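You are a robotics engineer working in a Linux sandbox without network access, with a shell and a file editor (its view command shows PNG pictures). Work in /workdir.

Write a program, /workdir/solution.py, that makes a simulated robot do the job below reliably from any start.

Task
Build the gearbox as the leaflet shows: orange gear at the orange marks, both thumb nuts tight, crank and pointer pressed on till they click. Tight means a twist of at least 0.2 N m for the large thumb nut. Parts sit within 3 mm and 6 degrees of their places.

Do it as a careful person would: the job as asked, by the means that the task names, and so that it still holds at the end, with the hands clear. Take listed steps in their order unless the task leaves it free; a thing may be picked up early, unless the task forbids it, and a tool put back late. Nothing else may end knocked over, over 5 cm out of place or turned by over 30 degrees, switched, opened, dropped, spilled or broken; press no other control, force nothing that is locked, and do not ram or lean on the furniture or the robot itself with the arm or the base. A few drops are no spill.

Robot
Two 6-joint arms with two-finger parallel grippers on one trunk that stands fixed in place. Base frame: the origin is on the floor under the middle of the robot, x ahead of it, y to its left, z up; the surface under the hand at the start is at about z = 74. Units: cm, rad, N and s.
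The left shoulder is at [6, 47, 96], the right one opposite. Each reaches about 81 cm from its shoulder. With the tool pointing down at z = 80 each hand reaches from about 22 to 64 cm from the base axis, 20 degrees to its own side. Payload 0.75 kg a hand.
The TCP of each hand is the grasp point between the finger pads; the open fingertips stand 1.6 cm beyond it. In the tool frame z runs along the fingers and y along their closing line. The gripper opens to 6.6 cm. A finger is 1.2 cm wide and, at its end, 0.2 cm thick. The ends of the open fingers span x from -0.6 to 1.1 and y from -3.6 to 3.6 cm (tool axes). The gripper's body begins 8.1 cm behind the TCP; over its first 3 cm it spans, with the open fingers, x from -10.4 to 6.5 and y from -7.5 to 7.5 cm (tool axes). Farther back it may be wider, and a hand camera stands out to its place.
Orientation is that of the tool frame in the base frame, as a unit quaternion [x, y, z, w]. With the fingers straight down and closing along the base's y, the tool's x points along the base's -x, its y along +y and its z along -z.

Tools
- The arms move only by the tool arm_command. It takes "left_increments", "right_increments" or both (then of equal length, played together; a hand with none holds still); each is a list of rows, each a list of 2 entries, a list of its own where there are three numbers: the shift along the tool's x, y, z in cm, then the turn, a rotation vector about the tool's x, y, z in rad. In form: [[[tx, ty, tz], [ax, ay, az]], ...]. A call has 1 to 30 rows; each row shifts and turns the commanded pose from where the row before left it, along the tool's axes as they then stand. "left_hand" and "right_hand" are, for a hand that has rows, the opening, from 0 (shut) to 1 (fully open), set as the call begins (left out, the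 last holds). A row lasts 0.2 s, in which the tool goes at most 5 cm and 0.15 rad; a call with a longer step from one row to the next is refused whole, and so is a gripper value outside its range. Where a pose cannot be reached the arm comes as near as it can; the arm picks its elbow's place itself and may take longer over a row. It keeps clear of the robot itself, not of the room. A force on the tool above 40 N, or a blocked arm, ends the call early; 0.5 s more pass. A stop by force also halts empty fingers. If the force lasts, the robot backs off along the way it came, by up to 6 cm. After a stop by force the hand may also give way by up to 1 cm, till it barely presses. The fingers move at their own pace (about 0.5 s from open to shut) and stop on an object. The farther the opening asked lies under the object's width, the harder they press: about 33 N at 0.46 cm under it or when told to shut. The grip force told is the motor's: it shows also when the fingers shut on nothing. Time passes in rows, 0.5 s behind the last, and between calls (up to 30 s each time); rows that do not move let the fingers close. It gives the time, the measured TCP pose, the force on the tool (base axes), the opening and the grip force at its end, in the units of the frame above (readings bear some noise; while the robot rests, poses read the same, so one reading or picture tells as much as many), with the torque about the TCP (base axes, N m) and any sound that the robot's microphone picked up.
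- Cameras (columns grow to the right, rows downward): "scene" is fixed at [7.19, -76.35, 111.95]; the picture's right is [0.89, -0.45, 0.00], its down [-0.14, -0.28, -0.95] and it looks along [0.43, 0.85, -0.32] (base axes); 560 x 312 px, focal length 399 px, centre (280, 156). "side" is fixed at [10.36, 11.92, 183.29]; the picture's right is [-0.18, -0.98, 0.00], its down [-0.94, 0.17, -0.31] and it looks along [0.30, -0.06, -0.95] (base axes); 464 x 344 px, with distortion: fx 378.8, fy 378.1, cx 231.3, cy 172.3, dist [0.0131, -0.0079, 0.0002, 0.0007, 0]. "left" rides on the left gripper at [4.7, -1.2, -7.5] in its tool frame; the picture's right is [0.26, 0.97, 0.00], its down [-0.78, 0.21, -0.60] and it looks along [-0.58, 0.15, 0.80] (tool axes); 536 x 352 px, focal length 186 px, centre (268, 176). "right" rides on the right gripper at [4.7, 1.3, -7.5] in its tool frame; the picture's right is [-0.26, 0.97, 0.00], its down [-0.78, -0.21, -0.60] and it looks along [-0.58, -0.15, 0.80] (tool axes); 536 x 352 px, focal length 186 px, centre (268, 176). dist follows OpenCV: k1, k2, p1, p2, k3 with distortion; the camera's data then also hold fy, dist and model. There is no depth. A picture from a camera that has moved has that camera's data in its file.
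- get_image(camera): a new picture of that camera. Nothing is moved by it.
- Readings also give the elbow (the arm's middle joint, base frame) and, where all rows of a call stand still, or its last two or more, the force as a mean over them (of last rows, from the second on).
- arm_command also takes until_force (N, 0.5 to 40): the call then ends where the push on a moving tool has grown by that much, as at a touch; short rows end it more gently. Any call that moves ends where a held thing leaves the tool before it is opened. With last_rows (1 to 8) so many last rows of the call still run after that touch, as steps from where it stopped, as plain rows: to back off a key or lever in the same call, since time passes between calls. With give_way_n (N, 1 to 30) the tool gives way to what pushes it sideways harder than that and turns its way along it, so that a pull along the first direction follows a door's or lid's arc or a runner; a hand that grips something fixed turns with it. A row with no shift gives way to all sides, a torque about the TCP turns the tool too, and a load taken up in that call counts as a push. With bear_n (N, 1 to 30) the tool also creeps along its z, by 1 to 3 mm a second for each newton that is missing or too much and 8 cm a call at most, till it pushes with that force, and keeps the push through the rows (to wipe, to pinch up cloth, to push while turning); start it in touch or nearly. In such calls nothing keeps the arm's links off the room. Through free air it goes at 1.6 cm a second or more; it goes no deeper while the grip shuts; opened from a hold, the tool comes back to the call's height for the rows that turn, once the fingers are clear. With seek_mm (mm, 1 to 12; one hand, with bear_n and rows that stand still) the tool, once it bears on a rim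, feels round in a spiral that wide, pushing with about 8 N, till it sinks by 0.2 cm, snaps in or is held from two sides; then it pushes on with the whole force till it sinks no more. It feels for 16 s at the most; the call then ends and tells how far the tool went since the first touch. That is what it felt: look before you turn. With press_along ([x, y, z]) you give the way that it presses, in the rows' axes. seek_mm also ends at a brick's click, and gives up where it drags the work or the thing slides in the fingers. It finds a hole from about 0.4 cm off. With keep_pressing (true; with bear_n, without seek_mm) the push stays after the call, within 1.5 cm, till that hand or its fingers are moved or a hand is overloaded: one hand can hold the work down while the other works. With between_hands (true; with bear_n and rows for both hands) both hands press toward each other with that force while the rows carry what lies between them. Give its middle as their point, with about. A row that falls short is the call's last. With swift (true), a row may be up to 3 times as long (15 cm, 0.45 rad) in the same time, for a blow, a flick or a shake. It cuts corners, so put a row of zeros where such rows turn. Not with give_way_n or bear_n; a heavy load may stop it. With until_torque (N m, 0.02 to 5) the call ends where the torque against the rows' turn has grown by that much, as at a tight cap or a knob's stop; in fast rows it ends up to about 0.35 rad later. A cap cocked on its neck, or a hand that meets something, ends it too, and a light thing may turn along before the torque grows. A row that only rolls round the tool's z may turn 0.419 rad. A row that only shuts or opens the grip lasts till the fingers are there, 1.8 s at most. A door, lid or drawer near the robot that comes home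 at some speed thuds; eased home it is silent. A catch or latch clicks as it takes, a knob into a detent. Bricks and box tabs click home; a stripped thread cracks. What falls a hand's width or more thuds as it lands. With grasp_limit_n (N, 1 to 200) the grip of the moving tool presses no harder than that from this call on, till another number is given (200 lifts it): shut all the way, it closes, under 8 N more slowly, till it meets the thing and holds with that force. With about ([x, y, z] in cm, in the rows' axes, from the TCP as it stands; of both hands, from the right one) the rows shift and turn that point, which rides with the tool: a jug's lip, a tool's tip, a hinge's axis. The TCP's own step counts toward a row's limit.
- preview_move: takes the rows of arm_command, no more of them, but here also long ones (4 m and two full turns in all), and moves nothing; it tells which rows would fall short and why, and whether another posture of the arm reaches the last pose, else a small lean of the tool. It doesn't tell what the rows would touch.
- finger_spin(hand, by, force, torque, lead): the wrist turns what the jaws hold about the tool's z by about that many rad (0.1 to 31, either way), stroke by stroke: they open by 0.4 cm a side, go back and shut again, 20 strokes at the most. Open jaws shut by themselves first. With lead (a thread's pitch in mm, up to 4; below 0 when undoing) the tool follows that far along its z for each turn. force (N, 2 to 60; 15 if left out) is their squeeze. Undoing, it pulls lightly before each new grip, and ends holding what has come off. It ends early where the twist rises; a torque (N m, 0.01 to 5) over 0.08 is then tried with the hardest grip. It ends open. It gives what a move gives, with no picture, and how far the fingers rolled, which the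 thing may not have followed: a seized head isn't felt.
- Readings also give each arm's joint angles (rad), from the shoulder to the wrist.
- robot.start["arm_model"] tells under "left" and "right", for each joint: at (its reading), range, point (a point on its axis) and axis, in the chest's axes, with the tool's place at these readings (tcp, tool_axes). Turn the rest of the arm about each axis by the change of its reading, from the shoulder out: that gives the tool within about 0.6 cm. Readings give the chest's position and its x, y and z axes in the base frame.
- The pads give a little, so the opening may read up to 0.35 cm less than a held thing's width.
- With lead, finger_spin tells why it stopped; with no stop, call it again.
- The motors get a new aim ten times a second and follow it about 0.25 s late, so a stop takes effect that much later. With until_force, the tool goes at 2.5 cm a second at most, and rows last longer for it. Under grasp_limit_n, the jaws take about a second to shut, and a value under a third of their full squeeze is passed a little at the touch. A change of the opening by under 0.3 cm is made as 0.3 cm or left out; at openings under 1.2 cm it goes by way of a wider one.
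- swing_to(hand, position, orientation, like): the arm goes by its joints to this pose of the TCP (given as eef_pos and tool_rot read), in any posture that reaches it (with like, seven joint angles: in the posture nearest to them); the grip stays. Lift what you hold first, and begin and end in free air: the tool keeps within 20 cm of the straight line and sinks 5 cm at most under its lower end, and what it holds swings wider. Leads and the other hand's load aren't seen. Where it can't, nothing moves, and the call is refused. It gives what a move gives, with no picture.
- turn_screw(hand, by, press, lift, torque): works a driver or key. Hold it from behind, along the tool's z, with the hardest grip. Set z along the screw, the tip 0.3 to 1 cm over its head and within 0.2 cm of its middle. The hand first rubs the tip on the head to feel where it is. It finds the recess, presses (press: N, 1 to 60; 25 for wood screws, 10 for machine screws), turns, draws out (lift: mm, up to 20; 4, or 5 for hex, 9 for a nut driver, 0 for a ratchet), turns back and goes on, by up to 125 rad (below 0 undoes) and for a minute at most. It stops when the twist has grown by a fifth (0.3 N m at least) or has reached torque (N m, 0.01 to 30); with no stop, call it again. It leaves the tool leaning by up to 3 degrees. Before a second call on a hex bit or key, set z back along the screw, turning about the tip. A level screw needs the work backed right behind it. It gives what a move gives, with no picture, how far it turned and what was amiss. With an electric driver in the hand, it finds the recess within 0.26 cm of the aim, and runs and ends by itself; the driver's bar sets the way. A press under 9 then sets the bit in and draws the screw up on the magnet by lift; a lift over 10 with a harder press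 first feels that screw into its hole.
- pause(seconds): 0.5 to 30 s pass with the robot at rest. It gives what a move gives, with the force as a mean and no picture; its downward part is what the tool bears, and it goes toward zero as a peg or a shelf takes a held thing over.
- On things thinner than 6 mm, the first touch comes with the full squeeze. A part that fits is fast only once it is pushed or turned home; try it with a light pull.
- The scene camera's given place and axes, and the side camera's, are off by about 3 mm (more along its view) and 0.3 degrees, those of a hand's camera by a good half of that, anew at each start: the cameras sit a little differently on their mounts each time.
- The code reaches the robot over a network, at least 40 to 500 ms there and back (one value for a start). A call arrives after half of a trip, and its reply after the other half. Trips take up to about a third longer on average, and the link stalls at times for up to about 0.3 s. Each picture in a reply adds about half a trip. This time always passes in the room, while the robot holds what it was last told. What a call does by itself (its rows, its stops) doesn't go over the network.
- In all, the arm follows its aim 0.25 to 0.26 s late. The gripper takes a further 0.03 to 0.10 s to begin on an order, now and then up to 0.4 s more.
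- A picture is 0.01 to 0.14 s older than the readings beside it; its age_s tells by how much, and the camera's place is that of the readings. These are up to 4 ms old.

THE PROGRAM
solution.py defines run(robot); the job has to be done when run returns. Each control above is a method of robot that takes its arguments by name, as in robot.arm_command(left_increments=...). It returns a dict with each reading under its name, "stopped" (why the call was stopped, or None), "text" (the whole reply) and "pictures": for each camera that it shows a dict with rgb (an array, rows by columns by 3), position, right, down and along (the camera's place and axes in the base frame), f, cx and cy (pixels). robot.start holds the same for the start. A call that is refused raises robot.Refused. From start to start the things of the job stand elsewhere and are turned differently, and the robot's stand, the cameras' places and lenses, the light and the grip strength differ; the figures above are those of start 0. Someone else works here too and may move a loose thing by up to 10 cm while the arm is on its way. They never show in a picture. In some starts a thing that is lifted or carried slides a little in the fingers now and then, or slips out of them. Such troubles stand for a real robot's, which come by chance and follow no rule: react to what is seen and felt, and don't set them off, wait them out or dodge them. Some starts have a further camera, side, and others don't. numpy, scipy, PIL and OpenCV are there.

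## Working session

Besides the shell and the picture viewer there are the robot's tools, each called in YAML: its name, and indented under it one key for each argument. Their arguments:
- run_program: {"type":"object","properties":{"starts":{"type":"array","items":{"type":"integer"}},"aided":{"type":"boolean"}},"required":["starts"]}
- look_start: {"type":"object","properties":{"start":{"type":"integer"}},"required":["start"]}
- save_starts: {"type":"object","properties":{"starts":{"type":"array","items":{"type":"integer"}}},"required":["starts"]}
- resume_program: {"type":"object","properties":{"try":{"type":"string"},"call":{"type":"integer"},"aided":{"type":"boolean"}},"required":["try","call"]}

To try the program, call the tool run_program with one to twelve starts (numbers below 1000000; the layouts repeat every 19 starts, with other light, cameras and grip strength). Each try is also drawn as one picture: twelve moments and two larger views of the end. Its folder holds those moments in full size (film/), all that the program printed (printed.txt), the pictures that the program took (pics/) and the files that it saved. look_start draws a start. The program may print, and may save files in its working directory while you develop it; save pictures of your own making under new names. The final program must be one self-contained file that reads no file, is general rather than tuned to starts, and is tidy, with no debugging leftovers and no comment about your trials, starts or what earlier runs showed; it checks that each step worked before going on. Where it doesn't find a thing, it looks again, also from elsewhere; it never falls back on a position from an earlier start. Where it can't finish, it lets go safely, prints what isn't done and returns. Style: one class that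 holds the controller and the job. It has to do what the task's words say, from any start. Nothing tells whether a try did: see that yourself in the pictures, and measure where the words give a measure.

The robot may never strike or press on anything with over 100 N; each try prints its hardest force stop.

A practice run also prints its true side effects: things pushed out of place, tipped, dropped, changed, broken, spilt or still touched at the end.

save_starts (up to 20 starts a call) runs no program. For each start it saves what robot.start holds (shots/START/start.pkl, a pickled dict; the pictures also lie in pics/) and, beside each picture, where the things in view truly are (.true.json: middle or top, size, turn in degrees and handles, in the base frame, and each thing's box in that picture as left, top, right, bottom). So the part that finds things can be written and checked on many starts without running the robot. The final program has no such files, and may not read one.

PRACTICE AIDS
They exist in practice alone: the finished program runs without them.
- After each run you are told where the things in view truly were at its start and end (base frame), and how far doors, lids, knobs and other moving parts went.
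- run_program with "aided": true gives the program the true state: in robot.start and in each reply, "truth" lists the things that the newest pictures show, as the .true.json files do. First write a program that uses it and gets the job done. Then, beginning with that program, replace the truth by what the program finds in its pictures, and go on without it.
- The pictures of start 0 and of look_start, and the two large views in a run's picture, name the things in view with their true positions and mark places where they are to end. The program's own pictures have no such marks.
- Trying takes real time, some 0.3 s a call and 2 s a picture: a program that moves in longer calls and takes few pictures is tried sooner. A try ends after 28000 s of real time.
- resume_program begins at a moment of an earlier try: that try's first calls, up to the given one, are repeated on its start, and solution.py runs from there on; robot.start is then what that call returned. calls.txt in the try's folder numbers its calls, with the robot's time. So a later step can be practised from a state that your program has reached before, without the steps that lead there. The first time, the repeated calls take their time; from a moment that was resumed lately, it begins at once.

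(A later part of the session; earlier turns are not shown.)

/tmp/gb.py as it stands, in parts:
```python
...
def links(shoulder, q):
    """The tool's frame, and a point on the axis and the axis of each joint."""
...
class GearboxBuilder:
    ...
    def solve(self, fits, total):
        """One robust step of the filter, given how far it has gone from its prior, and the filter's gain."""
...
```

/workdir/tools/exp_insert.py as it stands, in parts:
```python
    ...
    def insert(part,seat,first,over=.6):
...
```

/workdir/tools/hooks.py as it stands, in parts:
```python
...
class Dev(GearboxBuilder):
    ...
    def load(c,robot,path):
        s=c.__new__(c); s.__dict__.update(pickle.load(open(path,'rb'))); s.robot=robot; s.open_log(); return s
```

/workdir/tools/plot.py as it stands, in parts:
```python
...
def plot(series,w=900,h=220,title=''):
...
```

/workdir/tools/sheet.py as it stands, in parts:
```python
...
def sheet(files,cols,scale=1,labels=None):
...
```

```bash
cd /workdir/runs/008_start9 && grep -v "!! swing\|!! pause" log.txt | cut -c1-330 | awk 'NR<=2 || !/PREVIEW/' | head -130
```

```text
[0 0s] PREVIEW {'stopped': None, 'text': 'every row is in reach', 'every row is in reach': '', 'truth': [{'name': 'gearbox base', 'centre': [45.4, -6.2, 79.0], 'size': [24.0, 9.0, 9.9], 'yaw': -87.0, 'tilt': 0, 'foot_top_z': [74.0, 83.9]}, {'name': 'orange gear shaft', 'centre': [55.5, 16.7, 79.0], 'size': [2.9, 2.8, 9.3], 'yaw'
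[223 313s] HOME {'until_force': 4} pos [ 26.83 -30.28  78.48] q-cmd [-4. 20. -1. -1.  1.  5.] F [ 1.86  1.19 -1.81] 
      time: 313.3 | left_eef_pos: [29.91, 43.93, 97.63] | left_tool_rot: [0.075, 0.997, 0.003, -0.008] | left_wrist_force: [3.1, -0.3, 0.1] | left_mean force: [2.23, -0.69, 0.06] | left_torque: [0.01, -0.09, 0.06] | left_opening: 6.6 | left_grasp_force: 0.0 | left_joint angles: [0.133, -0.337, 0.0, 2.201, -0.005, 1.293, -0.017] 
[224 317s]   !! arm_command stopped in row 16 (right hand): the force on the tool changed by as much as was asked; the commanded pose now lies on the row's line, as far along as the tool got {'stopped in row 16 (right hand)': "the force on the tool changed by as much as was asked; the commanded pose now lies on the row's line, a
[224 317s] touch pos [ 27.03 -30.06  75.66] q-cmd [ -2. -61.  -0.  -1.  66.   2.] F [-0.7  0.7  3.1] 
      time: 317.2 | left_eef_pos: [29.88, 43.96, 97.59] | left_tool_rot: [0.075, 0.997, 0.003, -0.008] | left_wrist_force: [1.1, -0.8, 0.5] | left_torque: [0.01, 0.03, 0.03] | left_opening: 6.6 | left_grasp_force: 0.1 | left_joint angles: [0.131, -0.337, 0.0, 2.203, -0.005, 1.293, -0.017] | left_elbow: [1.8, 47.61, 126.31] | rig
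[225 319s] still pos [ 27.03 -30.06  75.67] q-cmd [ -0. -62.   1.  -7.  65.   9.] F [-0.77  0.05  0.86] 
      time: 318.8 | left_eef_pos: [29.88, 43.96, 97.58] | left_tool_rot: [0.075, 0.997, 0.003, -0.008] | left_wrist_force: [0.3, -1.0, 0.4] | left_mean force: [0.82, -0.47, 0.01] | left_torque: [0.0, 0.07, 0.07] | left_opening: 6.6 | left_grasp_force: 0.0 | left_joint angles: [0.131, -0.337, 0.0, 2.203, -0.005, 1.293, -0.017] | 
[226 321s] up pos [ 26.68 -30.31  79.22] q-cmd [  1.  10.  11.  -0. -10.  -2.] F [-0.5 -0.1 -2.3] 
      time: 321.1 | left_eef_pos: [29.87, 43.97, 97.58] | left_tool_rot: [0.074, 0.997, 0.003, -0.008] | left_wrist_force: [0.4, -0.2, -0.1] | left_torque: [0.0, -0.01, 0.05] | left_opening: 6.6 | left_grasp_force: 0.1 | left_joint angles: [0.131, -0.337, 0.0, 2.203, -0.005, 1.293, -0.017] | left_elbow: [1.69, 47.62, 126.31] | r
[227 323s] down pos [ 27.07 -29.94  77.86] q-cmd [ 1. -8.  1.  3. -0. -3.] F [-1.4 -0.3  1.7] 
      time: 322.7 | left_eef_pos: [29.87, 43.97, 97.58] | left_tool_rot: [0.074, 0.997, 0.003, -0.008] | left_wrist_force: [0.9, -0.1, 0.3] | left_torque: [0.02, 0.01, 0.04] | left_opening: 6.6 | left_grasp_force: 0.1 | left_joint angles: [0.131, -0.337, 0.0, 2.203, -0.005, 1.293, -0.017] | left_elbow: [1.69, 47.62, 126.31] | ri
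[229 325s] HOME {'until_force': 10} pos [ 26.73 -30.24  78.46] q-cmd [-2. 17.  5.  3. -8. -3.] F [ 1.72  1.24 -2.11] 
      time: 325.1 | left_eef_pos: [29.87, 43.97, 97.57] | left_tool_rot: [0.074, 0.997, 0.003, -0.008] | left_wrist_force: [-0.2, -0.9, -0.1] | left_mean force: [0.44, -0.3, 0.22] | left_torque: [0.02, 0.06, 0.01] | left_opening: 6.6 | left_grasp_force: 0.1 | left_joint angles: [0.131, -0.337, 0.0, 2.203, -0.005, 1.293, -0.017] 
[230 329s]   !! arm_command stopped in row 15 (right hand): the force on the tool changed by as much as was asked; the commanded pose now lies on the row's line, as far along as the tool got {'stopped in row 15 (right hand)': "the force on the tool changed by as much as was asked; the commanded pose now lies on the row's line, a
[230 329s] touch pos [ 26.89 -30.07  75.63] q-cmd [ -1. -62.   5.   4.  61.  -5.] F [1.  0.9 0.5] 
      time: 328.9 | left_eef_pos: [29.86, 43.98, 97.57] | left_tool_rot: [0.074, 0.997, 0.002, -0.008] | left_wrist_force: [-0.2, -0.4, -0.1] | left_torque: [0.04, 0.01, 0.0] | left_opening: 6.6 | left_grasp_force: 0.0 | left_joint angles: [0.131, -0.337, 0.0, 2.203, -0.005, 1.293, -0.017] | left_elbow: [1.69, 47.62, 126.31] | r
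[231 331s] still pos [ 26.84 -30.12  75.64] q-cmd [  0. -63.   5.   1.  64.  -2.] F [0.47 0.24 0.23] 
      time: 330.6 | left_eef_pos: [29.86, 43.98, 97.57] | left_tool_rot: [0.074, 0.997, 0.002, -0.008] | left_wrist_force: [-0.4, -0.4, 0.5] | left_mean force: [0.5, -0.47, -0.19] | left_torque: [-0.01, 0.03, 0.02] | left_opening: 6.6 | left_grasp_force: 0.0 | left_joint angles: [0.131, -0.337, 0.0, 2.203, -0.005, 1.293, -0.017]
[232 333s] up pos [ 26.44 -30.49  79.24] q-cmd [-1.  8. 10. -1.  1.  3.] F [ 0.4  1.  -2.6] 
      time: 332.9 | left_eef_pos: [29.86, 43.98, 97.57] | left_tool_rot: [0.074, 0.997, 0.002, -0.008] | left_wrist_force: [-0.6, -0.3, 0.3] | left_torque: [0.07, 0.03, 0.03] | left_opening: 6.6 | left_grasp_force: 0.0 | left_joint angles: [0.129, -0.337, 0.0, 2.204, -0.005, 1.293, -0.017] | left_elbow: [1.69, 47.62, 126.31] | r
[233 334s] down pos [ 26.85 -30.11  77.97] q-cmd [ -0. -13.   2.  -0.  12.   2.] F [ 0.1 -0.5  1.2] 
      time: 334.5 | left_eef_pos: [29.85, 43.99, 97.57] | left_tool_rot: [0.074, 0.997, 0.002, -0.008] | left_wrist_force: [0.0, -0.3, 1.0] | left_torque: [0.02, -0.01, 0.01] | left_opening: 6.6 | left_grasp_force: 0.1 | left_joint angles: [0.129, -0.337, 0.0, 2.204, -0.005, 1.293, -0.019] | left_elbow: [1.69, 47.62, 126.31] | r
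[235 337s] HOME {'bear_n': 8} pos [ 26.58 -30.37  78.39] q-cmd [-0. 18.  8. -1. -7.  2.] F [ 0.79  0.67 -2.  ] 
      time: 336.8 | left_eef_pos: [29.85, 43.99, 97.57] | left_tool_rot: [0.074, 0.997, 0.002, -0.008] | left_wrist_force: [0.2, -0.2, -0.6] | left_mean force: [0.03, -0.25, -0.03] | left_torque: [0.01, 0.02, 0.03] | left_opening: 6.6 | left_grasp_force: 0.0 | left_joint angles: [0.129, -0.337, 0.0, 2.204, -0.005, 1.293, -0.019]
[236 339s] near pos [ 26.89 -30.06  75.93] q-cmd [-0.  2.  2.  3.  0. -5.] F [0.  0.6 0.8] 
      time: 338.8 | left_eef_pos: [29.85, 43.99, 97.57] | left_tool_rot: [0.074, 0.997, 0.002, -0.008] | left_wrist_force: [0.3, -1.0, -0.3] | left_torque: [0.01, 0.02, 0.04] | left_opening: 6.6 | left_grasp_force: 0.0 | left_joint angles: [0.129, -0.337, 0.0, 2.204, -0.005, 1.293, -0.019] | left_elbow: [1.69, 47.62, 126.31] | r
[237 342s] touch pos [ 26.86 -30.07  75.61] q-cmd [  0.  13.   3.   4. -12.  -4.] F [-1.19 -0.66  9.88] 
      time: 341.6 | left_eef_pos: [29.85, 43.99, 97.57] | left_tool_rot: [0.074, 0.997, 0.002, -0.008] | left_wrist_force: [0.1, -0.3, 0.2] | left_mean force: [0.33, -0.18, 0.06] | left_torque: [-0.02, 0.05, 0.06] | left_opening: 6.6 | left_grasp_force: 0.0 | left_joint angles: [0.129, -0.339, 0.0, 2.204, -0.005, 1.292, -0.019] 
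[238 343s] still pos [ 26.86 -30.07  75.61] q-cmd [ -1.  12.   5.   6. -16.  -8.] F [-1.28 -1.34 14.57] 
      time: 343.2 | left_eef_pos: [29.85, 43.99, 97.57] | left_tool_rot: [0.074, 0.997, 0.002, -0.008] | left_wrist_force: [0.1, 0.5, 0.6] | left_mean force: [0.29, -0.01, -0.05] | left_torque: [-0.03, 0.01, -0.03] | left_opening: 6.6 | left_grasp_force: 0.1 | left_joint angles: [0.129, -0.339, 0.0, 2.204, -0.005, 1.292, -0.019]
[239 346s] up pos [ 26.47 -30.46  78.85] q-cmd [ -1.  23.  10.  -1. -13.   2.] F [ 0.8 -0.4 -2.8] 
      time: 345.6 | left_eef_pos: [29.85, 44.0, 97.57] | left_tool_rot: [0.074, 0.997, 0.002, -0.008] | left_wrist_force: [0.1, -1.3, -0.4] | left_torque: [0.02, 0.01, 0.03] | left_opening: 6.6 | left_grasp_force: 0.0 | left_joint angles: [0.129, -0.339, 0.0, 2.204, -0.005, 1.292, -0.019] | left_elbow: [1.69, 47.62, 126.31] | ri
[240 347s] down pos [ 26.82 -30.18  77.34] q-cmd [-1.  9.  3. -2. -9.  3.] F [-1.1  1.1  0.9] 
      time: 347.1 | left_eef_pos: [29.85, 44.0, 97.57] | left_tool_rot: [0.074, 0.997, 0.002, -0.008] | left_wrist_force: [0.5, -1.0, -0.2] | left_torque: [0.01, -0.01, -0.02] | left_opening: 6.6 | left_grasp_force: 0.2 | left_joint angles: [0.129, -0.339, 0.0, 2.204, -0.005, 1.292, -0.019] | left_elbow: [1.69, 47.62, 126.31] | 
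[242 350s] HOME {'bear_n': 20} pos [ 26.52 -30.42  78.36] q-cmd [-1. 19.  9.  1. -4. -2.] F [ 0.55  0.3  -2.28] 
      time: 349.5 | left_eef_pos: [29.85, 44.0, 97.57] | left_tool_rot: [0.074, 0.997, 0.002, -0.008] | left_wrist_force: [-0.2, -0.2, 0.7] | left_mean force: [0.27, -0.31, 0.11] | left_torque: [0.05, 0.01, 0.04] | left_opening: 6.6 | left_grasp_force: 0.1 | left_joint angles: [0.129, -0.339, 0.0, 2.204, -0.003, 1.292, -0.019] |
[243 351s] near pos [ 26.92 -30.05  75.95] q-cmd [-2.  1.  3.  6. -2. -8.] F [ 0.6 -0.3  1.3] 
      time: 351.4 | left_eef_pos: [29.85, 44.0, 97.57] | left_tool_rot: [0.074, 0.997, 0.002, -0.008] | left_wrist_force: [-0.4, 0.0, 0.3] | left_torque: [0.01, 0.02, 0.0] | left_opening: 6.6 | left_grasp_force: 0.0 | left_joint angles: [0.129, -0.339, 0.0, 2.204, -0.003, 1.292, -0.019] | left_elbow: [1.69, 47.62, 126.31] | righ
[244 353s]   !! arm_command stopped in row 4 (right hand): the force on the tool passed its limit at 48 N (the readings are from after the stop); the commanded pose is now the measured one {'stops so far': '1, the hardest at 48 N', 'stopped in row 4 (right hand)': 'the force on the tool passed its limit at 48 N (the readings are
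[244 353s] touch pos [ 26.99 -30.19  75.68] q-cmd [ -2.  10.   5. -11. -15.   7.] F [-2.36 -2.93 16.51] 
      time: 352.9 | left_eef_pos: [29.85, 44.0, 97.57] | left_tool_rot: [0.074, 0.997, 0.002, -0.008] | left_wrist_force: [0.7, -0.1, 0.2] | left_mean force: [0.55, 0.15, 0.04] | left_torque: [0.02, -0.02, -0.01] | left_opening: 6.6 | left_grasp_force: 0.1 | left_joint angles: [0.129, -0.339, 0.0, 2.204, -0.003, 1.292, -0.019] |
[245 354s]   !! arm_command None {'stops so far': '1, the hardest at 48 N'}
[245 354s] still pos [ 26.97 -30.17  75.68] q-cmd [ -1.  10.   5. -11. -15.   6.] F [-0.09 -0.68  0.24] 
      time: 354.5 | left_eef_pos: [29.85, 44.0, 97.57] | left_tool_rot: [0.074, 0.997, 0.002, -0.008] | left_wrist_force: [-0.3, -0.3, -1.3] | left_mean force: [0.4, -0.15, -0.05] | left_torque: [0.0, -0.02, 0.0] | left_opening: 6.6 | left_grasp_force: 0.0 | left_joint angles: [0.129, -0.339, 0.0, 2.204, -0.003, 1.292, -0.019] |
[246 357s]   !! arm_command None {'stops so far': '1, the hardest at 48 N'}
[246 357s] up pos [ 26.62 -30.36  79.18] q-cmd [  1.  14.   8.   5. -10.  -0.] F [ 0.6  0.7 -1.1] 
      time: 356.9 | left_eef_pos: [29.85, 44.0, 97.57] | left_tool_rot: [0.074, 0.997, 0.002, -0.008] | left_wrist_force: [0.1, -0.7, 0.0] | left_torque: [0.02, 0.05, 0.02] | left_opening: 6.6 | left_grasp_force: 0.0 | left_joint angles: [0.129, -0.339, 0.0, 2.204, -0.003, 1.292, -0.019] | left_elbow: [1.69, 47.62, 126.31] | rig
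[247 358s]   !! arm_command None {'stops so far': '1, the hardest at 48 N'}
[247 358s] down pos [ 27.   -30.04  77.79] q-cmd [ -1.  -4.  -0.  14.  -1. -11.] F [ 0.  -0.4  0.7] 
      time: 358.5 | left_eef_pos: [29.85, 44.0, 97.57] | left_tool_rot: [0.074, 0.997, 0.002, -0.008] | left_wrist_force: [-0.4, -1.0, 0.0] | left_torque: [-0.02, -0.03, 0.0] | left_opening: 6.6 | left_grasp_force: 0.1 | left_joint angles: [0.129, -0.339, 0.0, 2.204, -0.003, 1.292, -0.019] | left_elbow: [1.69, 47.62, 126.31] | r
[249 361s]   !! arm_command None {'stops so far': '1, the hardest at 48 N'}
[249 361s] HOME {'bear_n': 8, 'give_way_n': 3} pos [ 26.47 -30.47  78.39] q-cmd [-1. 18.  9. -1. -1.  1.] F [ 0.25 -0.01 -2.21] 
      time: 360.9 | left_eef_pos: [29.85, 44.0, 97.58] | left_tool_rot: [0.074, 0.997, 0.002, -0.008] | left_wrist_force: [0.3, -0.6, 0.8] | left_mean force: [0.18, -0.27, -0.33] | left_torque: [0.0, 0.0, 0.02] | left_opening: 6.6 | left_grasp_force: 0.1 | left_joint angles: [0.129, -0.339, 0.0, 2.204, -0.003, 1.292, -0.019] | l
[250 363s]   !! arm_command None {'stops so far': '1, the hardest at 48 N'}
[250 363s] near pos [ 26.85 -30.12  75.88] q-cmd [-0.  3.  2.  1.  1. -2.] F [0.7 0.6 1.1] 
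      time: 362.8 | left_eef_pos: [29.85, 44.01, 97.58] | left_tool_rot: [0.074, 0.997, 0.002, -0.008] | left_wrist_force: [0.5, -1.5, -0.2] | left_torque: [0.03, -0.03, 0.0] | left_opening: 6.6 | left_grasp_force: 0.0 | left_joint angles: [0.129, -0.339, 0.0, 2.204, -0.003, 1.292, -0.019] | left_elbow: [1.69, 47.62, 126.31] | r
[251 366s]   !! arm_command None {'stops so far': '1, the hardest at 48 N'}
[251 366s] touch pos [ 26.84 -30.13  75.65] q-cmd [-0. 12.  3.  1. -8. -2.] F [-1.19 -1.06  9.3 ] 
      time: 365.6 | left_eef_pos: [29.85, 44.01, 97.58] | left_tool_rot: [0.074, 0.997, 0.002, -0.008] | left_wrist_force: [-0.8, -0.2, 0.0] | left_mean force: [0.12, 0.04, 0.03] | left_torque: [-0.01, -0.02, 0.03] | left_opening: 6.6 | left_grasp_force: 0.1 | left_joint angles: [0.129, -0.339, 0.0, 2.204, -0.003, 1.292, -0.019]
[252 367s]   !! arm_command None {'stops so far': '1, the hardest at 48 N'}
[252 367s] still pos [ 26.84 -30.14  75.65] q-cmd [-1. 12.  3.  1. -8. -2.] F [-1.09 -1.31 10.81] 
      time: 367.2 | left_eef_pos: [29.85, 44.01, 97.58] | left_tool_rot: [0.074, 0.997, 0.002, -0.008] | left_wrist_force: [-0.4, -0.6, 0.7] | left_mean force: [0.24, -0.34, 0.04] | left_torque: [0.01, 0.01, 0.03] | left_opening: 6.6 | left_grasp_force: 0.1 | left_joint angles: [0.129, -0.339, 0.0, 2.204, -0.003, 1.292, -0.019] 
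[253 370s]   !! arm_command None {'stops so far': '1, the hardest at 48 N'}
[253 370s] up pos [ 26.4  -30.54  78.88] q-cmd [-1. 24.  9. -2. -8.  3.] F [ 0.8 -0.3 -2. ] 
      time: 369.6 | left_eef_pos: [29.85, 44.01, 97.58] | left_tool_rot: [0.074, 0.997, 0.002, -0.008] | left_wrist_force: [-0.5, 0.0, 0.8] | left_torque: [0.03, 0.0, 0.0] | left_opening: 6.6 | left_grasp_force: 0.0 | left_joint angles: [0.129, -0.339, 0.0, 2.204, -0.003, 1.292, -0.019] | left_elbow: [1.69, 47.62, 126.31] | righ
[254 371s]   !! arm_command None {'stops so far': '1, the hardest at 48 N'}
[254 371s] down pos [ 26.79 -30.18  77.54] q-cmd [-1.  3.  2.  2. -3. -2.] F [-0.1  0.6  1.7] 
      time: 371.1 | left_eef_pos: [29.85, 44.01, 97.58] | left_tool_rot: [0.074, 0.997, 0.002, -0.008] | left_wrist_force: [0.5, 0.2, 0.6] | left_torque: [-0.01, -0.03, -0.01] | left_opening: 6.6 | left_grasp_force: 0.2 | left_joint angles: [0.129, -0.339, 0.0, 2.204, -0.003, 1.292, -0.019] | left_elbow: [1.69, 47.62, 126.31] | 
[256 374s]   !! arm_command None {'stops so far': '1, the hardest at 48 N'}
[256 374s] HOME {'bear_n': 10, 'seek_mm': 3} pos [ 26.51 -30.43  78.38] q-cmd [-1. 19.  7. -1. -0.  1.] F [ 0.22  0.26 -2.07] 
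      time: 373.5 | left_eef_pos: [29.85, 44.01, 97.58] | left_tool_rot: [0.074, 0.997, 0.002, -0.008] | left_wrist_force: [1.0, -0.2, 0.4] | left_mean force: [0.33, -0.21, -0.11] | left_torque: [0.03, -0.02, 0.01] | left_opening: 6.6 | left_grasp_force: 0.0 | left_joint angles: [0.129, -0.339, 0.0, 2.204, -0.003, 1.292, -0.019]
[257 376s]   !! arm_command None {'stops so far': '1, the hardest at 48 N'}
[257 376s] near pos [ 26.83 -30.12  75.93] q-cmd [ 0.  1.  3.  1.  2. -2.] F [-0.5  0.1  1.1] 
      time: 375.5 | left_eef_pos: [29.85, 44.01, 97.58] | left_tool_rot: [0.074, 0.997, 0.002, -0.008] | left_wrist_force: [0.5, 0.2, -0.2] | left_torque: [0.03, 0.03, 0.02] | left_opening: 6.6 | left_grasp_force: 0.1 | left_joint angles: [0.129, -0.339, 0.0, 2.204, -0.003, 1.292, -0.019] | left_elbow: [1.69, 47.62, 126.31] | ri
[258 393s]   !! arm_command None {'the right tool went since the first touch': [-0.01, 0.02, 0.0], 'stops so far': '1, the hardest at 48 N'}
[258 393s] touch pos [ 26.83 -30.12  75.66] q-cmd [ 3. 12.  2. -8. -6.  9.] F [-0.75 -0.83  9.46] 
      time: 393.0 | left_eef_pos: [29.85, 44.01, 97.59] | left_tool_rot: [0.074, 0.997, 0.002, -0.008] | left_wrist_force: [0.4, 0.4, 0.6] | left_mean force: [0.13, -0.07, -0.04] | left_torque: [0.02, 0.01, 0.01] | left_opening: 6.6 | left_grasp_force: 0.1 | left_joint angles: [0.127, -0.339, 0.0, 2.204, -0.003, 1.292, -0.019] |
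[259 395s]   !! arm_command None {'stops so far': '1, the hardest at 48 N'}
[259 395s] still pos [ 26.83 -30.12  75.66] q-cmd [ 3. 12.  2. -8. -6.  7.] F [ 0.11 -3.25  5.83] 
      time: 394.6 | left_eef_pos: [29.85, 44.01, 97.59] | left_tool_rot: [0.074, 0.997, 0.002, -0.008] | left_wrist_force: [-0.3, 0.4, 0.9] | left_mean force: [-0.25, 0.07, 0.24] | left_torque: [0.01, -0.02, 0.03] | left_opening: 6.6 | left_grasp_force: 0.0 | left_joint angles: [0.127, -0.339, 0.0, 2.204, -0.003, 1.292, -0.019] 
[260 397s]   !! arm_command None {'stops so far': '1, the hardest at 48 N'}
[260 397s] up pos [ 26.25 -30.29  78.98] q-cmd [ 7. 22.  6.  3. -3.  4.] F [-0.9 -0.4 -2.2] 
      time: 397.0 | left_eef_pos: [29.85, 44.01, 97.59] | left_tool_rot: [0.074, 0.997, 0.002, -0.008] | left_wrist_force: [-0.3, 0.8, -0.4] | left_torque: [0.02, 0.02, 0.0] | left_opening: 6.6 | left_grasp_force: 0.1 | left_joint angles: [0.127, -0.339, 0.0, 2.204, -0.003, 1.292, -0.019] | left_elbow: [1.69, 47.62, 126.31] | ri
[261 399s]   !! arm_command None {'stops so far': '1, the hardest at 48 N'}
[261 399s] down pos [ 26.7  -29.87  77.52] q-cmd [ 7.  5. -0.  8. -7.  1.] F [0.2 0.2 0.9] 
      time: 398.6 | left_eef_pos: [29.85, 44.01, 97.59] | left_tool_rot: [0.074, 0.997, 0.002, -0.008] | left_wrist_force: [0.6, -0.9, -0.4] | left_torque: [0.03, -0.03, 0.01] | left_opening: 6.6 | left_grasp_force: 0.0 | left_joint angles: [0.127, -0.339, 0.0, 2.204, -0.003, 1.292, -0.019] | left_elbow: [1.69, 47.62, 126.31] | 
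[263 401s]   !! arm_command None {'stops so far': '1, the hardest at 48 N'}
[263 401s] HOME {} pos [ 26.58 -30.23  78.48] q-cmd [ 4. 17.  5. -1. -2.  2.] F [ 0.87  1.23 -2.05] 
      time: 400.9 | left_eef_pos: [29.85, 44.01, 97.59] | left_tool_rot: [0.074, 0.997, 0.002, -0.008] | left_wrist_force: [0.3, -0.2, 0.2] | left_mean force: [0.23, 0.1, -0.33] | left_torque: [0.01, 0.0, 0.0] | left_opening: 6.6 | left_grasp_force: 0.1 | left_joint angles: [0.127, -0.339, 0.0, 2.204, -0.003, 1.292, -0.019] | le
[264 405s]   !! arm_command stopped in row 19 (right hand): the force on the tool passed its limit at 54 N (the readings are from after the stop); the commanded pose is now the measured one {'stops so far': '2, the hardest at 54 N', 'stopped in row 19 (right hand)': 'the force on the tool passed its limit at 54 N (the readings a
[264 405s] touch pos [ 26.9  -29.94  75.64] q-cmd [  5. -62.   4.  -4.  59.   6.] F [-0.8 -1.   4. ] 
      time: 405.3 | left_eef_pos: [29.86, 44.0, 97.59] | left_tool_rot: [0.074, 0.997, 0.002, -0.008] | left_wrist_force: [0.3, 0.2, -0.5] | left_torque: [0.0, 0.01, -0.03] | left_opening: 6.6 | left_grasp_force: 0.1 | left_joint angles: [0.127, -0.339, 0.0, 2.204, -0.003, 1.292, -0.021] | left_elbow: [1.69, 47.62, 126.31] | rig
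[265 407s]   !! arm_command None {'stops so far': '2, the hardest at 54 N'}
[265 407s] still pos [ 26.9  -29.94  75.65] q-cmd [  5. -63.   4.  -4.  60.   6.] F [-0.62  0.06  1.49] 
      time: 406.9 | left_eef_pos: [29.86, 43.99, 97.59] | left_tool_rot: [0.074, 0.997, 0.002, -0.008] | left_wrist_force: [-0.4, 0.0, -0.3] | left_mean force: [0.06, -0.04, 0.09] | left_torque: [0.0, 0.0, 0.03] | left_opening: 6.6 | left_grasp_force: 0.1 | left_joint angles: [0.127, -0.339, 0.0, 2.204, -0.003, 1.292, -0.021] | 
[266 409s]   !! arm_command None {'stops so far': '2, the hardest at 54 N'}
[266 409s] up pos [ 26.55 -30.22  79.19] q-cmd [  3. -46.   3.   3.  57.  -5.] F [-0.3 -0.6 -2. ] 
      time: 409.3 | left_eef_pos: [29.86, 43.99, 97.59] | left_tool_rot: [0.074, 0.997, 0.002, -0.008] | left_wrist_force: [0.1, 0.0, -0.5] | left_torque: [0.03, -0.01, 0.03] | left_opening: 6.6 | left_grasp_force: 0.1 | left_joint angles: [0.127, -0.339, 0.0, 2.204, -0.003, 1.292, -0.021] | left_elbow: [1.69, 47.62, 126.31] | r
[267 411s]   !! arm_command None {'stops so far': '2, the hardest at 54 N'}
[267 411s] down pos [ 26.94 -29.86  77.84] q-cmd [  5. -67.  -2.   2.  66.  -2.] F [-1.  -0.4  1. ] 
      time: 410.9 | left_eef_pos: [29.86, 43.99, 97.59] | left_tool_rot: [0.074, 0.997, 0.002, -0.008] | left_wrist_force: [0.2, -0.2, 0.1] | left_torque: [-0.02, 0.01, 0.03] | left_opening: 6.6 | left_grasp_force: 0.2 | left_joint angles: [0.127, -0.339, 0.0, 2.204, -0.003, 1.292, -0.021] | left_elbow: [1.69, 47.62, 126.31] | r
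```

```bash
cd /workdir; cat tools/plot.py; cat > /tmp/a.py <<'E'
import sys; sys.path.insert(0,'/workdir/tools')
from hooks import *
for run in ('008_start5','008_start9'):
    D=pickle.load(open(f'/workdir/runs/{run}/id.pkl','rb'))
    print(run,'reach',sum(d['reach'] for d in D),'dt',np.mean([d['dt']-.2*d['n'] for d in D]))
    for h in('left','right'):
        for p in range(5):
            S=[d[h] for d in D[p*36+1:p*36+36]]
            e=np.array([s['q']-s['c'] for s in S])*1e3; mv=np.array([s['q']-s['q0'] for s in S])*1e3
            row=[]
            for j in range(6):
                up=mv[:,j]>1.5; dn=mv[:,j]<-1.5
                a,b_=e[up,j],e[dn,j]
                row.append(f'{(a.mean()+b_.mean())/2:5.1f} d{(b_.mean()-a.mean())/2:4.1f} s{np.sqrt((a.var()+b_.var())/2):3.1f}')
            print(h[0],S[0]['q'].round(1),' | '.join(row))
E
python /tmp/a.py 2>/dev/null
```

```text
import cv2,numpy as np
COL=[(255,0,0),(0,150,0),(0,0,255),(200,150,0),(200,0,200),(0,150,200),(0,0,0)]
def plot(series,w=900,h=220,title=''):
    im=np.full((h,w,3),255,np.uint8)
    X=np.concatenate([np.asarray(s[0],float) for s in series]); Y=np.concatenate([np.asarray(s[1],float) for s in series])
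    x0,x1,y0,y1=X.min(),X.max()+1e-9,Y.min(),Y.max()+1e-9
    f=lambda x,y:(int(50+(x-x0)/(x1-x0)*(w-60)),int(h-15-(y-y0)/(y1-y0)*(h-30)))
    for y in np.linspace(y0,y1,5):
        cv2.line(im,f(x0,y),f(x1,y),(225,225,225)); cv2.putText(im,f'{y:.3g}',(0,f(x0,y)[1]),0,.35,(0,0,0))
    for x in np.linspace(x0,x1,6): cv2.putText(im,f'{x:.3g}',(f(x,y0)[0]-10,h-2),0,.35,(0,0,0))
    for k,s in enumerate(series):
        P=[f(x,y) for x,y in zip(s[0],s[1])]
        if len(s)<3: cv2.polylines(im,[np.array(P)],False,COL[k%7],1,cv2.LINE_AA)
        for p in P: cv2.circle(im,p,2,COL[k%7],-1)
    cv2.putText(im,title,(60,12),0,.45,(0,0,0)); return im
008_start5 reach 0 dt 0.5738888888888887
l [-0.6 -0.1  2.1 -0.   1.1 -0. ]   0.4 d 4.4 s3.6 |   9.7 d 4.5 s5.1 |   9.4 d 4.3 s4.2 |   1.4 d 1.1 s2.6 |   0.6 d 0.5 s2.8 |  -0.9 d 3.5 s3.4
l [-0.6  0.3  1.6  0.   1.1 -0. ]   0.9 d 5.5 s1.3 |  18.1 d11.3 s4.3 |   8.2 d 3.5 s5.0 |   0.5 d 0.6 s2.2 |   0.8 d 1.2 s4.4 |   0.3 d 3.9 s4.1
l [-0.7  0.5  1.4 -0.   1.  -0. ]  -0.4 d 5.3 s1.8 |  20.0 d 9.0 s7.6 |  10.9 d 3.5 s4.6 |   2.3 d 0.7 s3.4 |   0.9 d-0.4 s4.2 |  -2.1 d 2.3 s4.5
l [-1.   0.4  1.7  0.4  0.6 -0.8]  -0.7 d 4.8 s3.8 |  15.3 d10.9 s5.1 |  10.6 d 4.3 s4.5 |  -1.5 d-2.0 s3.6 |   1.4 d 0.8 s2.5 |  -1.2 d 1.9 s6.5
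l [-0.3  0.2  2.   0.1  0.8 -0.7]  -2.6 d 3.2 s2.8 |  13.5 d 9.1 s2.6 |   8.7 d 4.2 s2.9 |  -0.5 d-0.3 s3.3 |  -0.7 d 0.2 s4.1 |  -0.9 d 0.7 s4.1
r [ 0.6 -0.1  2.1 -0.   1.1  0. ]   1.2 d 3.2 s2.7 |  12.9 d 7.2 s3.5 |  10.4 d 5.8 s3.5 |  -0.1 d 0.8 s2.5 |  -2.9 d 0.3 s2.5 |   2.2 d 3.5 s4.0
r [ 0.6  0.4  1.6  0.   1.1 -0. ]  -0.6 d 3.8 s1.8 |  18.7 d10.3 s4.1 |  10.4 d 2.5 s4.2 |  -0.8 d 1.5 s3.0 |   0.1 d-0.2 s4.3 |  -1.3 d 3.1 s3.3
r [ 0.7  0.5  1.5 -0.   0.9  0. ]   0.5 d 3.6 s1.3 |  20.6 d 8.1 s8.7 |   8.9 d 3.6 s4.4 |   0.6 d 0.3 s2.4 |   0.9 d 0.6 s3.6 |   0.2 d 2.9 s5.1
r [ 1.   0.4  1.7 -0.4  0.6  0.9]   1.4 d 4.0 s2.3 |  18.3 d12.6 s3.3 |   9.1 d 3.7 s5.0 |   2.3 d 0.4 s3.8 |   3.0 d 0.7 s3.6 |   0.2 d 2.1 s4.8
r [ 0.3  0.2  2.  -0.1  0.8  0.7]   0.8 d 3.7 s2.4 |  14.9 d 9.9 s3.4 |   7.3 d 4.8 s5.3 |   1.4 d 1.0 s2.3 |  -0.9 d 0.0 s3.3 |  -0.2 d 3.6 s4.2
008_start9 reach 0 dt 0.7811111111111109
l [-0.6 -0.1  2.1 -0.   1.1 -0. ]   0.4 d 5.9 s1.5 |   9.1 d 7.5 s2.1 |  10.4 d 5.1 s2.5 |   1.2 d 0.9 s2.2 |  -0.1 d 0.5 s2.6 |  -1.7 d 3.6 s4.9
l [-0.6  0.3  1.6  0.   1.1 -0. ]   0.7 d 4.9 s2.3 |  17.7 d 7.4 s8.4 |   9.8 d 3.3 s3.8 |   1.1 d 0.8 s2.6 |   0.2 d-0.4 s4.0 |   1.2 d 4.1 s5.2
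l [-0.7  0.5  1.4 -0.   1.  -0. ]   0.0 d 5.4 s1.6 |  21.3 d13.5 s2.6 |   9.7 d 4.9 s4.4 |   0.6 d 1.1 s2.8 |   2.1 d 0.6 s2.9 |  -0.1 d 3.9 s3.8
l [-1.   0.4  1.7  0.4  0.6 -0.8]   0.7 d 5.3 s1.3 |  18.2 d12.0 s2.2 |   9.6 d 5.0 s2.3 |  -1.8 d-2.2 s3.8 |   2.1 d 0.4 s4.0 |   0.9 d 0.7 s5.2
l [-0.3  0.2  2.   0.1  0.8 -0.6]  -1.0 d 4.1 s1.7 |  13.1 d 9.4 s2.2 |   8.5 d 4.4 s3.4 |  -0.1 d 0.7 s3.4 |  -0.3 d-0.2 s3.7 |  -0.0 d 1.6 s6.0
r [ 0.6 -0.1  2.1 -0.   1.1  0. ]   1.6 d 4.8 s2.6 |  12.4 d 6.3 s5.1 |  11.0 d 5.5 s5.7 |   0.3 d 1.4 s2.0 |  -2.5 d 0.7 s2.2 |   1.1 d 2.8 s4.7
r [ 0.6  0.4  1.6  0.   1.1 -0. ]  -0.2 d 4.8 s1.7 |  20.0 d10.5 s5.0 |   8.5 d 5.7 s3.8 |  -1.4 d 1.0 s2.2 |   0.1 d-0.2 s3.1 |  -0.7 d 4.4 s3.2
r [ 0.7  0.5  1.5 -0.   0.9  0. ]  -0.1 d 5.1 s0.8 |  21.1 d11.7 s1.9 |   8.8 d 4.3 s3.4 |  -0.3 d 0.8 s2.9 |   2.5 d 0.6 s4.1 |  -0.3 d 2.5 s3.5
r [ 1.   0.4  1.7 -0.4  0.6  0.9]  -0.2 d 3.9 s1.1 |  20.3 d12.2 s1.8 |   8.3 d 3.5 s5.8 |   1.3 d 0.8 s4.1 |   1.2 d 0.8 s4.0 |   0.2 d 2.5 s5.1
r [ 0.3  0.2  2.  -0.1  0.9  0.7]  -0.4 d 4.3 s1.9 |  14.2 d 8.7 s5.1 |   9.1 d 5.5 s5.0 |   0.1 d-0.6 s3.0 |  -0.6 d 1.1 s2.9 |   1.9 d 2.3 s3.8
```

```bash
cd /workdir; cat > /tmp/a.py <<'E'
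import sys; sys.path.insert(0,'/workdir/tools')
from hooks import *
from plot import plot
D=pickle.load(open(f'/workdir/runs/008_start9/id.pkl','rb'))
S=[d['right'] for d in D[73:108]]
ims=[]
for j in range(6):
    c=np.array([s['c'][j] for s in S]); q=np.array([s['q'][j] for s in S]); qr=np.array([np.delete(s['qr'],2)[j] for s in S]); m=c.mean()
    ims.append(plot([(range(len(S)),(c-m)*1e3),(range(len(S)),(q-m)*1e3),(range(len(S)),(qr-m)*1e3,1)],w=1100,h=200,title=f'joint {j}: blue cmd, green q, red reading'))
cv2.imwrite('view/a.png',np.vstack(ims))
for d in D[73:108]:
    if 'q2' in d['right']: print(((d['right']['q2']-d['right']['q'])*1e3).round(1),((d['right']['q']-d['right']['q0'])*1e3).round(1))
print(np.std([np.delete(d['right']['qr'],2)-d['right']['q'] for d in D],0)*1e3)
E
python /tmp/a.py
```

```text
[-0.3  0.8 -1.2 -2.3  1.1  0.9] [ -4.4   2.6   3.3 -10.4   2.2  -0.9]
[-0.5  0.2  1.4  1.1  0.2 -1.1] [-8.  -0.9  2.5 15.  -9.3 16.2]
[ 0.5 -1.  -1.1 -1.1  0.3  1. ] [ 0.3 -2.7 -7.5 -3.5 -3.9 -1.3]
[ 0.  -0.1  0.5 -0.9 -2.3  0.5] [ 0.4  2.6  0.7 -1.4 -8.9 -7.8]
[ 0.7  1.9 -3.4 -1.7  4.3  2.2] [-0.4 -1.1  3.4 -0.9  1.5 17.3]
[-1.  -0.3  1.3  0.  -1.1  0.9] [-6.7  0.4 -0.3  5.6 20.7 34.5]
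[0.691 0.873 1.175 1.389 1.397 1.657]
```

View /workdir/view/a.png

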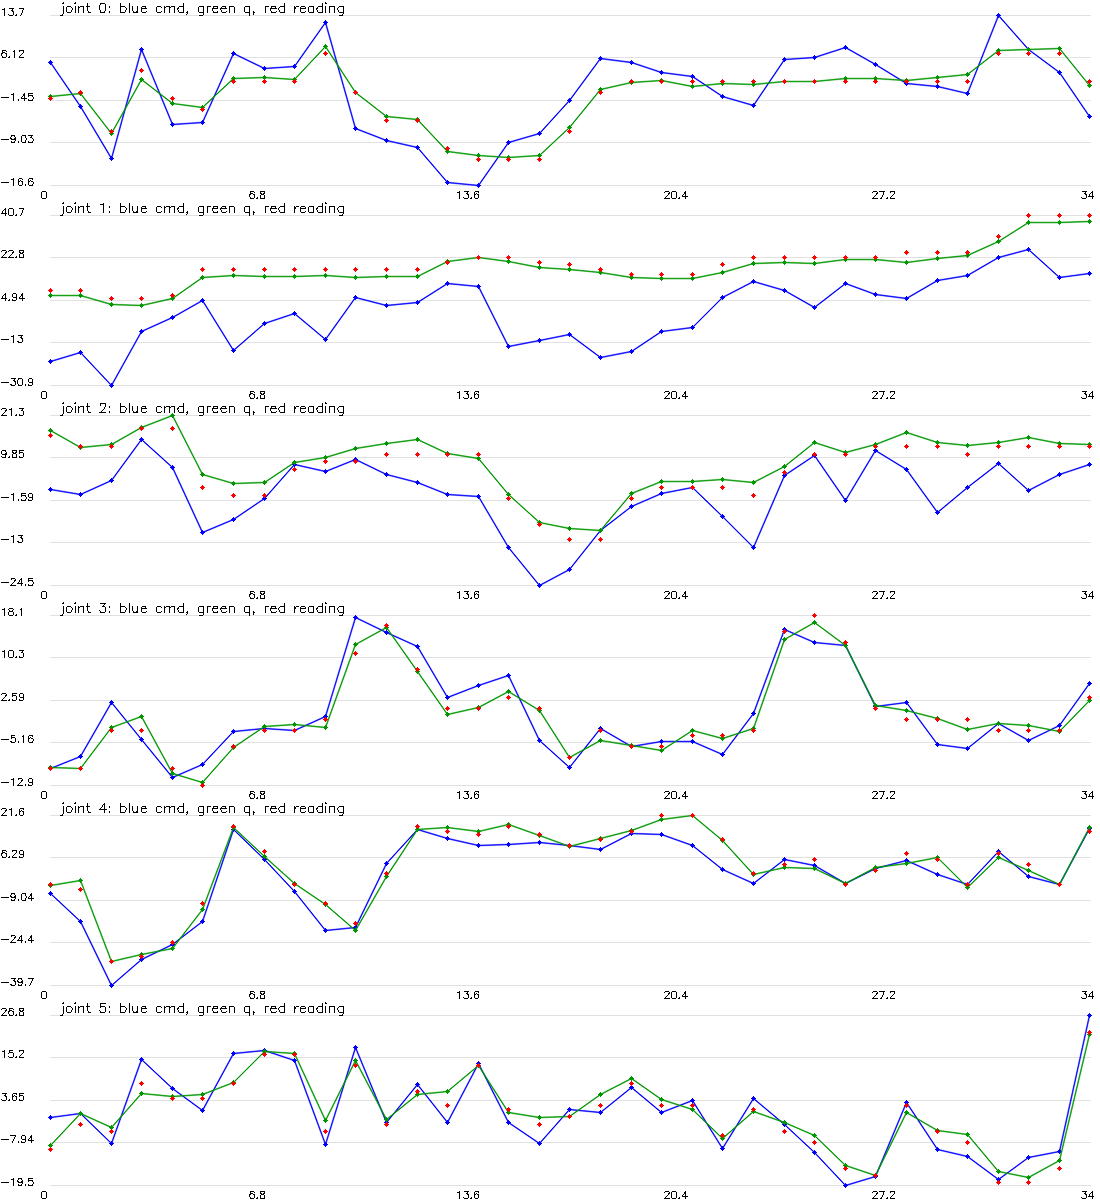

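```bash
cd /workdir; cat > /tmp/a.py <<'E'
import sys; sys.path.insert(0,'/workdir/tools')
from hooks import *
from scipy.optimize import minimize
SH={'left':np.array([6,47,96.]),'right':np.array([6,-47,96.])}
sets=[]
for run in ('008_start9',):
    D=pickle.load(open(f'/workdir/runs/{run}/id.pkl','rb'))
    for h in SH:
        for p in range(4): sets.append((h,[dict(d[h],n=d['n']) for d in D[p*36:p*36+36]]))
E_=np.vstack([[s['q']-s['c'] for s in S] for h,S in sets])*1e3
M=np.vstack([[s['c']-s['c0'] for s in S] for h,S in sets])*1e3
N=np.concatenate([[s['n'] for s in S] for h,S in sets])
E0=np.vstack([np.array([s['q']-s['c'] for s in S])-np.mean([s['q']-s['c'] for s in S],0) for h,S in sets])*1e3
print(np.corrcoef(E0.T).round(2))
for j in (3,4,5):
    w=np.linalg.lstsq(M,E0[:,j],rcond=None)[0]; print(j,w.round(2),E0[:,j].std(),(E0[:,j]-M@w).std(),[E0[N==n,j].std().round(1) for n in(1,2,4)])
def J(h,q):
    T,P,A=links(SH[h],q); return T,np.c_[np.cross(A,T[:3,3]-P)/100,A].T
def sim(h,S,lam,w,tp,tr,its=30):
    q=S[0]['c0'].copy(); out=[]
    for s in S:
        for k in range(2*s['n']):
            G=links(SH[h],s['c0']+(s['c']-s['c0'])*(k+1)/(2*s['n']))[0]
            for _ in range(its):
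                T,Jm=J(h,q); e=np.r_[(G-T)[:3,3]/100,cv2.Rodrigues(G[:3,:3]@T[:3,:3].T)[0][:,0]]
                if np.linalg.norm(e[:3])<tp and np.linalg.norm(e[3:])<tr: break
                W=np.array([1,1,1,w,w,w]); Jw=Jm*W[:,None]
                q=q+Jw.T@np.linalg.solve(Jw@Jw.T+lam**2*np.eye(6),e*W)
        out.append(q.copy())
    return np.array(out)
for lam,w,tp,tr in [(.01,1,.001,.01),(.01,1,.002,.01),(.05,1,.001,.01),(.05,.3,.001,.01),(.05,.3,.002,.02),(.05,1,.002,.02),(.01,1,.002,.02),(.01,1,.003,.02),(.1,.3,.001,.02),(.1,1,.001,.02),(.1,1,.0005,.005)]:
    r=[]
    for h,S in sets:
        e=np.array([s['q'] for s in S])-sim(h,S,lam,w,tp,tr); r.append(e-e.mean(0))
    print(lam,w,tp,tr,np.vstack(r).std(0)*1e3)
E
python /tmp/a.py
```

```text
[[ 1.   -0.22  0.07 -0.16 -0.07  0.09]
 [-0.22  1.   -0.07 -0.02  0.33 -0.04]
 [ 0.07 -0.07  1.   -0.04 -0.07  0.07]
 [-0.16 -0.02 -0.04  1.    0.11 -0.41]
 [-0.07  0.33 -0.07  0.11  1.   -0.09]
 [ 0.09 -0.04  0.07 -0.41 -0.09  1.  ]]
3 [-0.03 -0.01  0.01 -0.23 -0.01  0.  ] 3.3101411193376635 2.802857045357192 [np.float64(3.5), np.float64(2.9), np.float64(3.5)]
4 [ 0.01 -0.05 -0.05 -0.02 -0.12  0.  ] 3.6079534596396297 3.019249447514509 [np.float64(3.4), np.float64(3.6), np.float64(3.8)]
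5 [ 0.01  0.02 -0.02  0.08  0.01 -0.25] 5.401049013406667 3.787913469045643 [np.float64(5.2), np.float64(5.3), np.float64(5.6)]
0.01 1 0.001 0.01 [4.472 9.164 5.779 3.293 3.574 5.337]
0.01 1 0.002 0.01 [4.33  8.979 5.575 3.298 3.554 5.152]
0.05 1 0.001 0.01 [4.442 9.029 5.617 3.301 3.528 5.237]
0.05 0.3 0.001 0.01 [4.431 8.989 5.57  3.269 3.444 5.008]
0.05 0.3 0.002 0.02 [4.215 8.799 5.257 3.24  3.518 4.757]
0.05 1 0.002 0.02 [4.224 8.84  5.305 3.274 3.566 5.   ]
0.01 1 0.002 0.02 [4.259 8.962 5.508 3.302 3.552 5.121]
0.01 1 0.003 0.02 [4.094 8.678 5.358 3.461 3.718 5.044]
0.1 0.3 0.001 0.02 [4.343 8.558 5.256 3.342 3.46  4.401]
0.1 1 0.001 0.02 [4.379 8.698 5.281 3.263 3.484 4.91 ]
0.1 1 0.0005 0.005 [4.44  8.888 5.508 3.271 3.495 5.113]
```

```bash
cd /workdir; cat > /tmp/a.py <<'E'
import sys; sys.path.insert(0,'/workdir/tools')
from hooks import *
from plot import plot
sets=[]
for run in ('008_start9','008_start5'):
    D=pickle.load(open(f'/workdir/runs/{run}/id.pkl','rb'))
    for h in ('left','right'):
        for p in (1,2,3): sets.append((h,[dict(d[h],n=d['n']) for d in D[p*36+1:p*36+36]]))
ims=[]
for j in range(6):
    X=[];Y=[];N=[]
    for h,S in sets:
        m=np.mean([s['q'][j]-s['c'][j] for s in S]) if j in(1,2) else 0
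        X+=[(s['c'][j]+m-s['q0'][j])*1e3 for s in S]; Y+=[(s['q'][j]-s['q0'][j])*1e3 for s in S]; N+=[s['n'] for s in S]
    X,Y,N=map(np.array,(X,Y,N)); Y=Y*np.sign(X); X=abs(X); k=(X<35)&(Y>-5)&(Y<35)
    ims.append(plot([(X[k&(N==n)],Y[k&(N==n)],1) for n in(1,2,4)]+[([0,35],[0,35])],w=600,h=420,title=f'joint {j}: moved vs pull; blue n=1, green 2, red 4'))
cv2.imwrite('view/a.png',sheet(ims,2))
E
python /tmp/a.py
```

```text
(no output)
```

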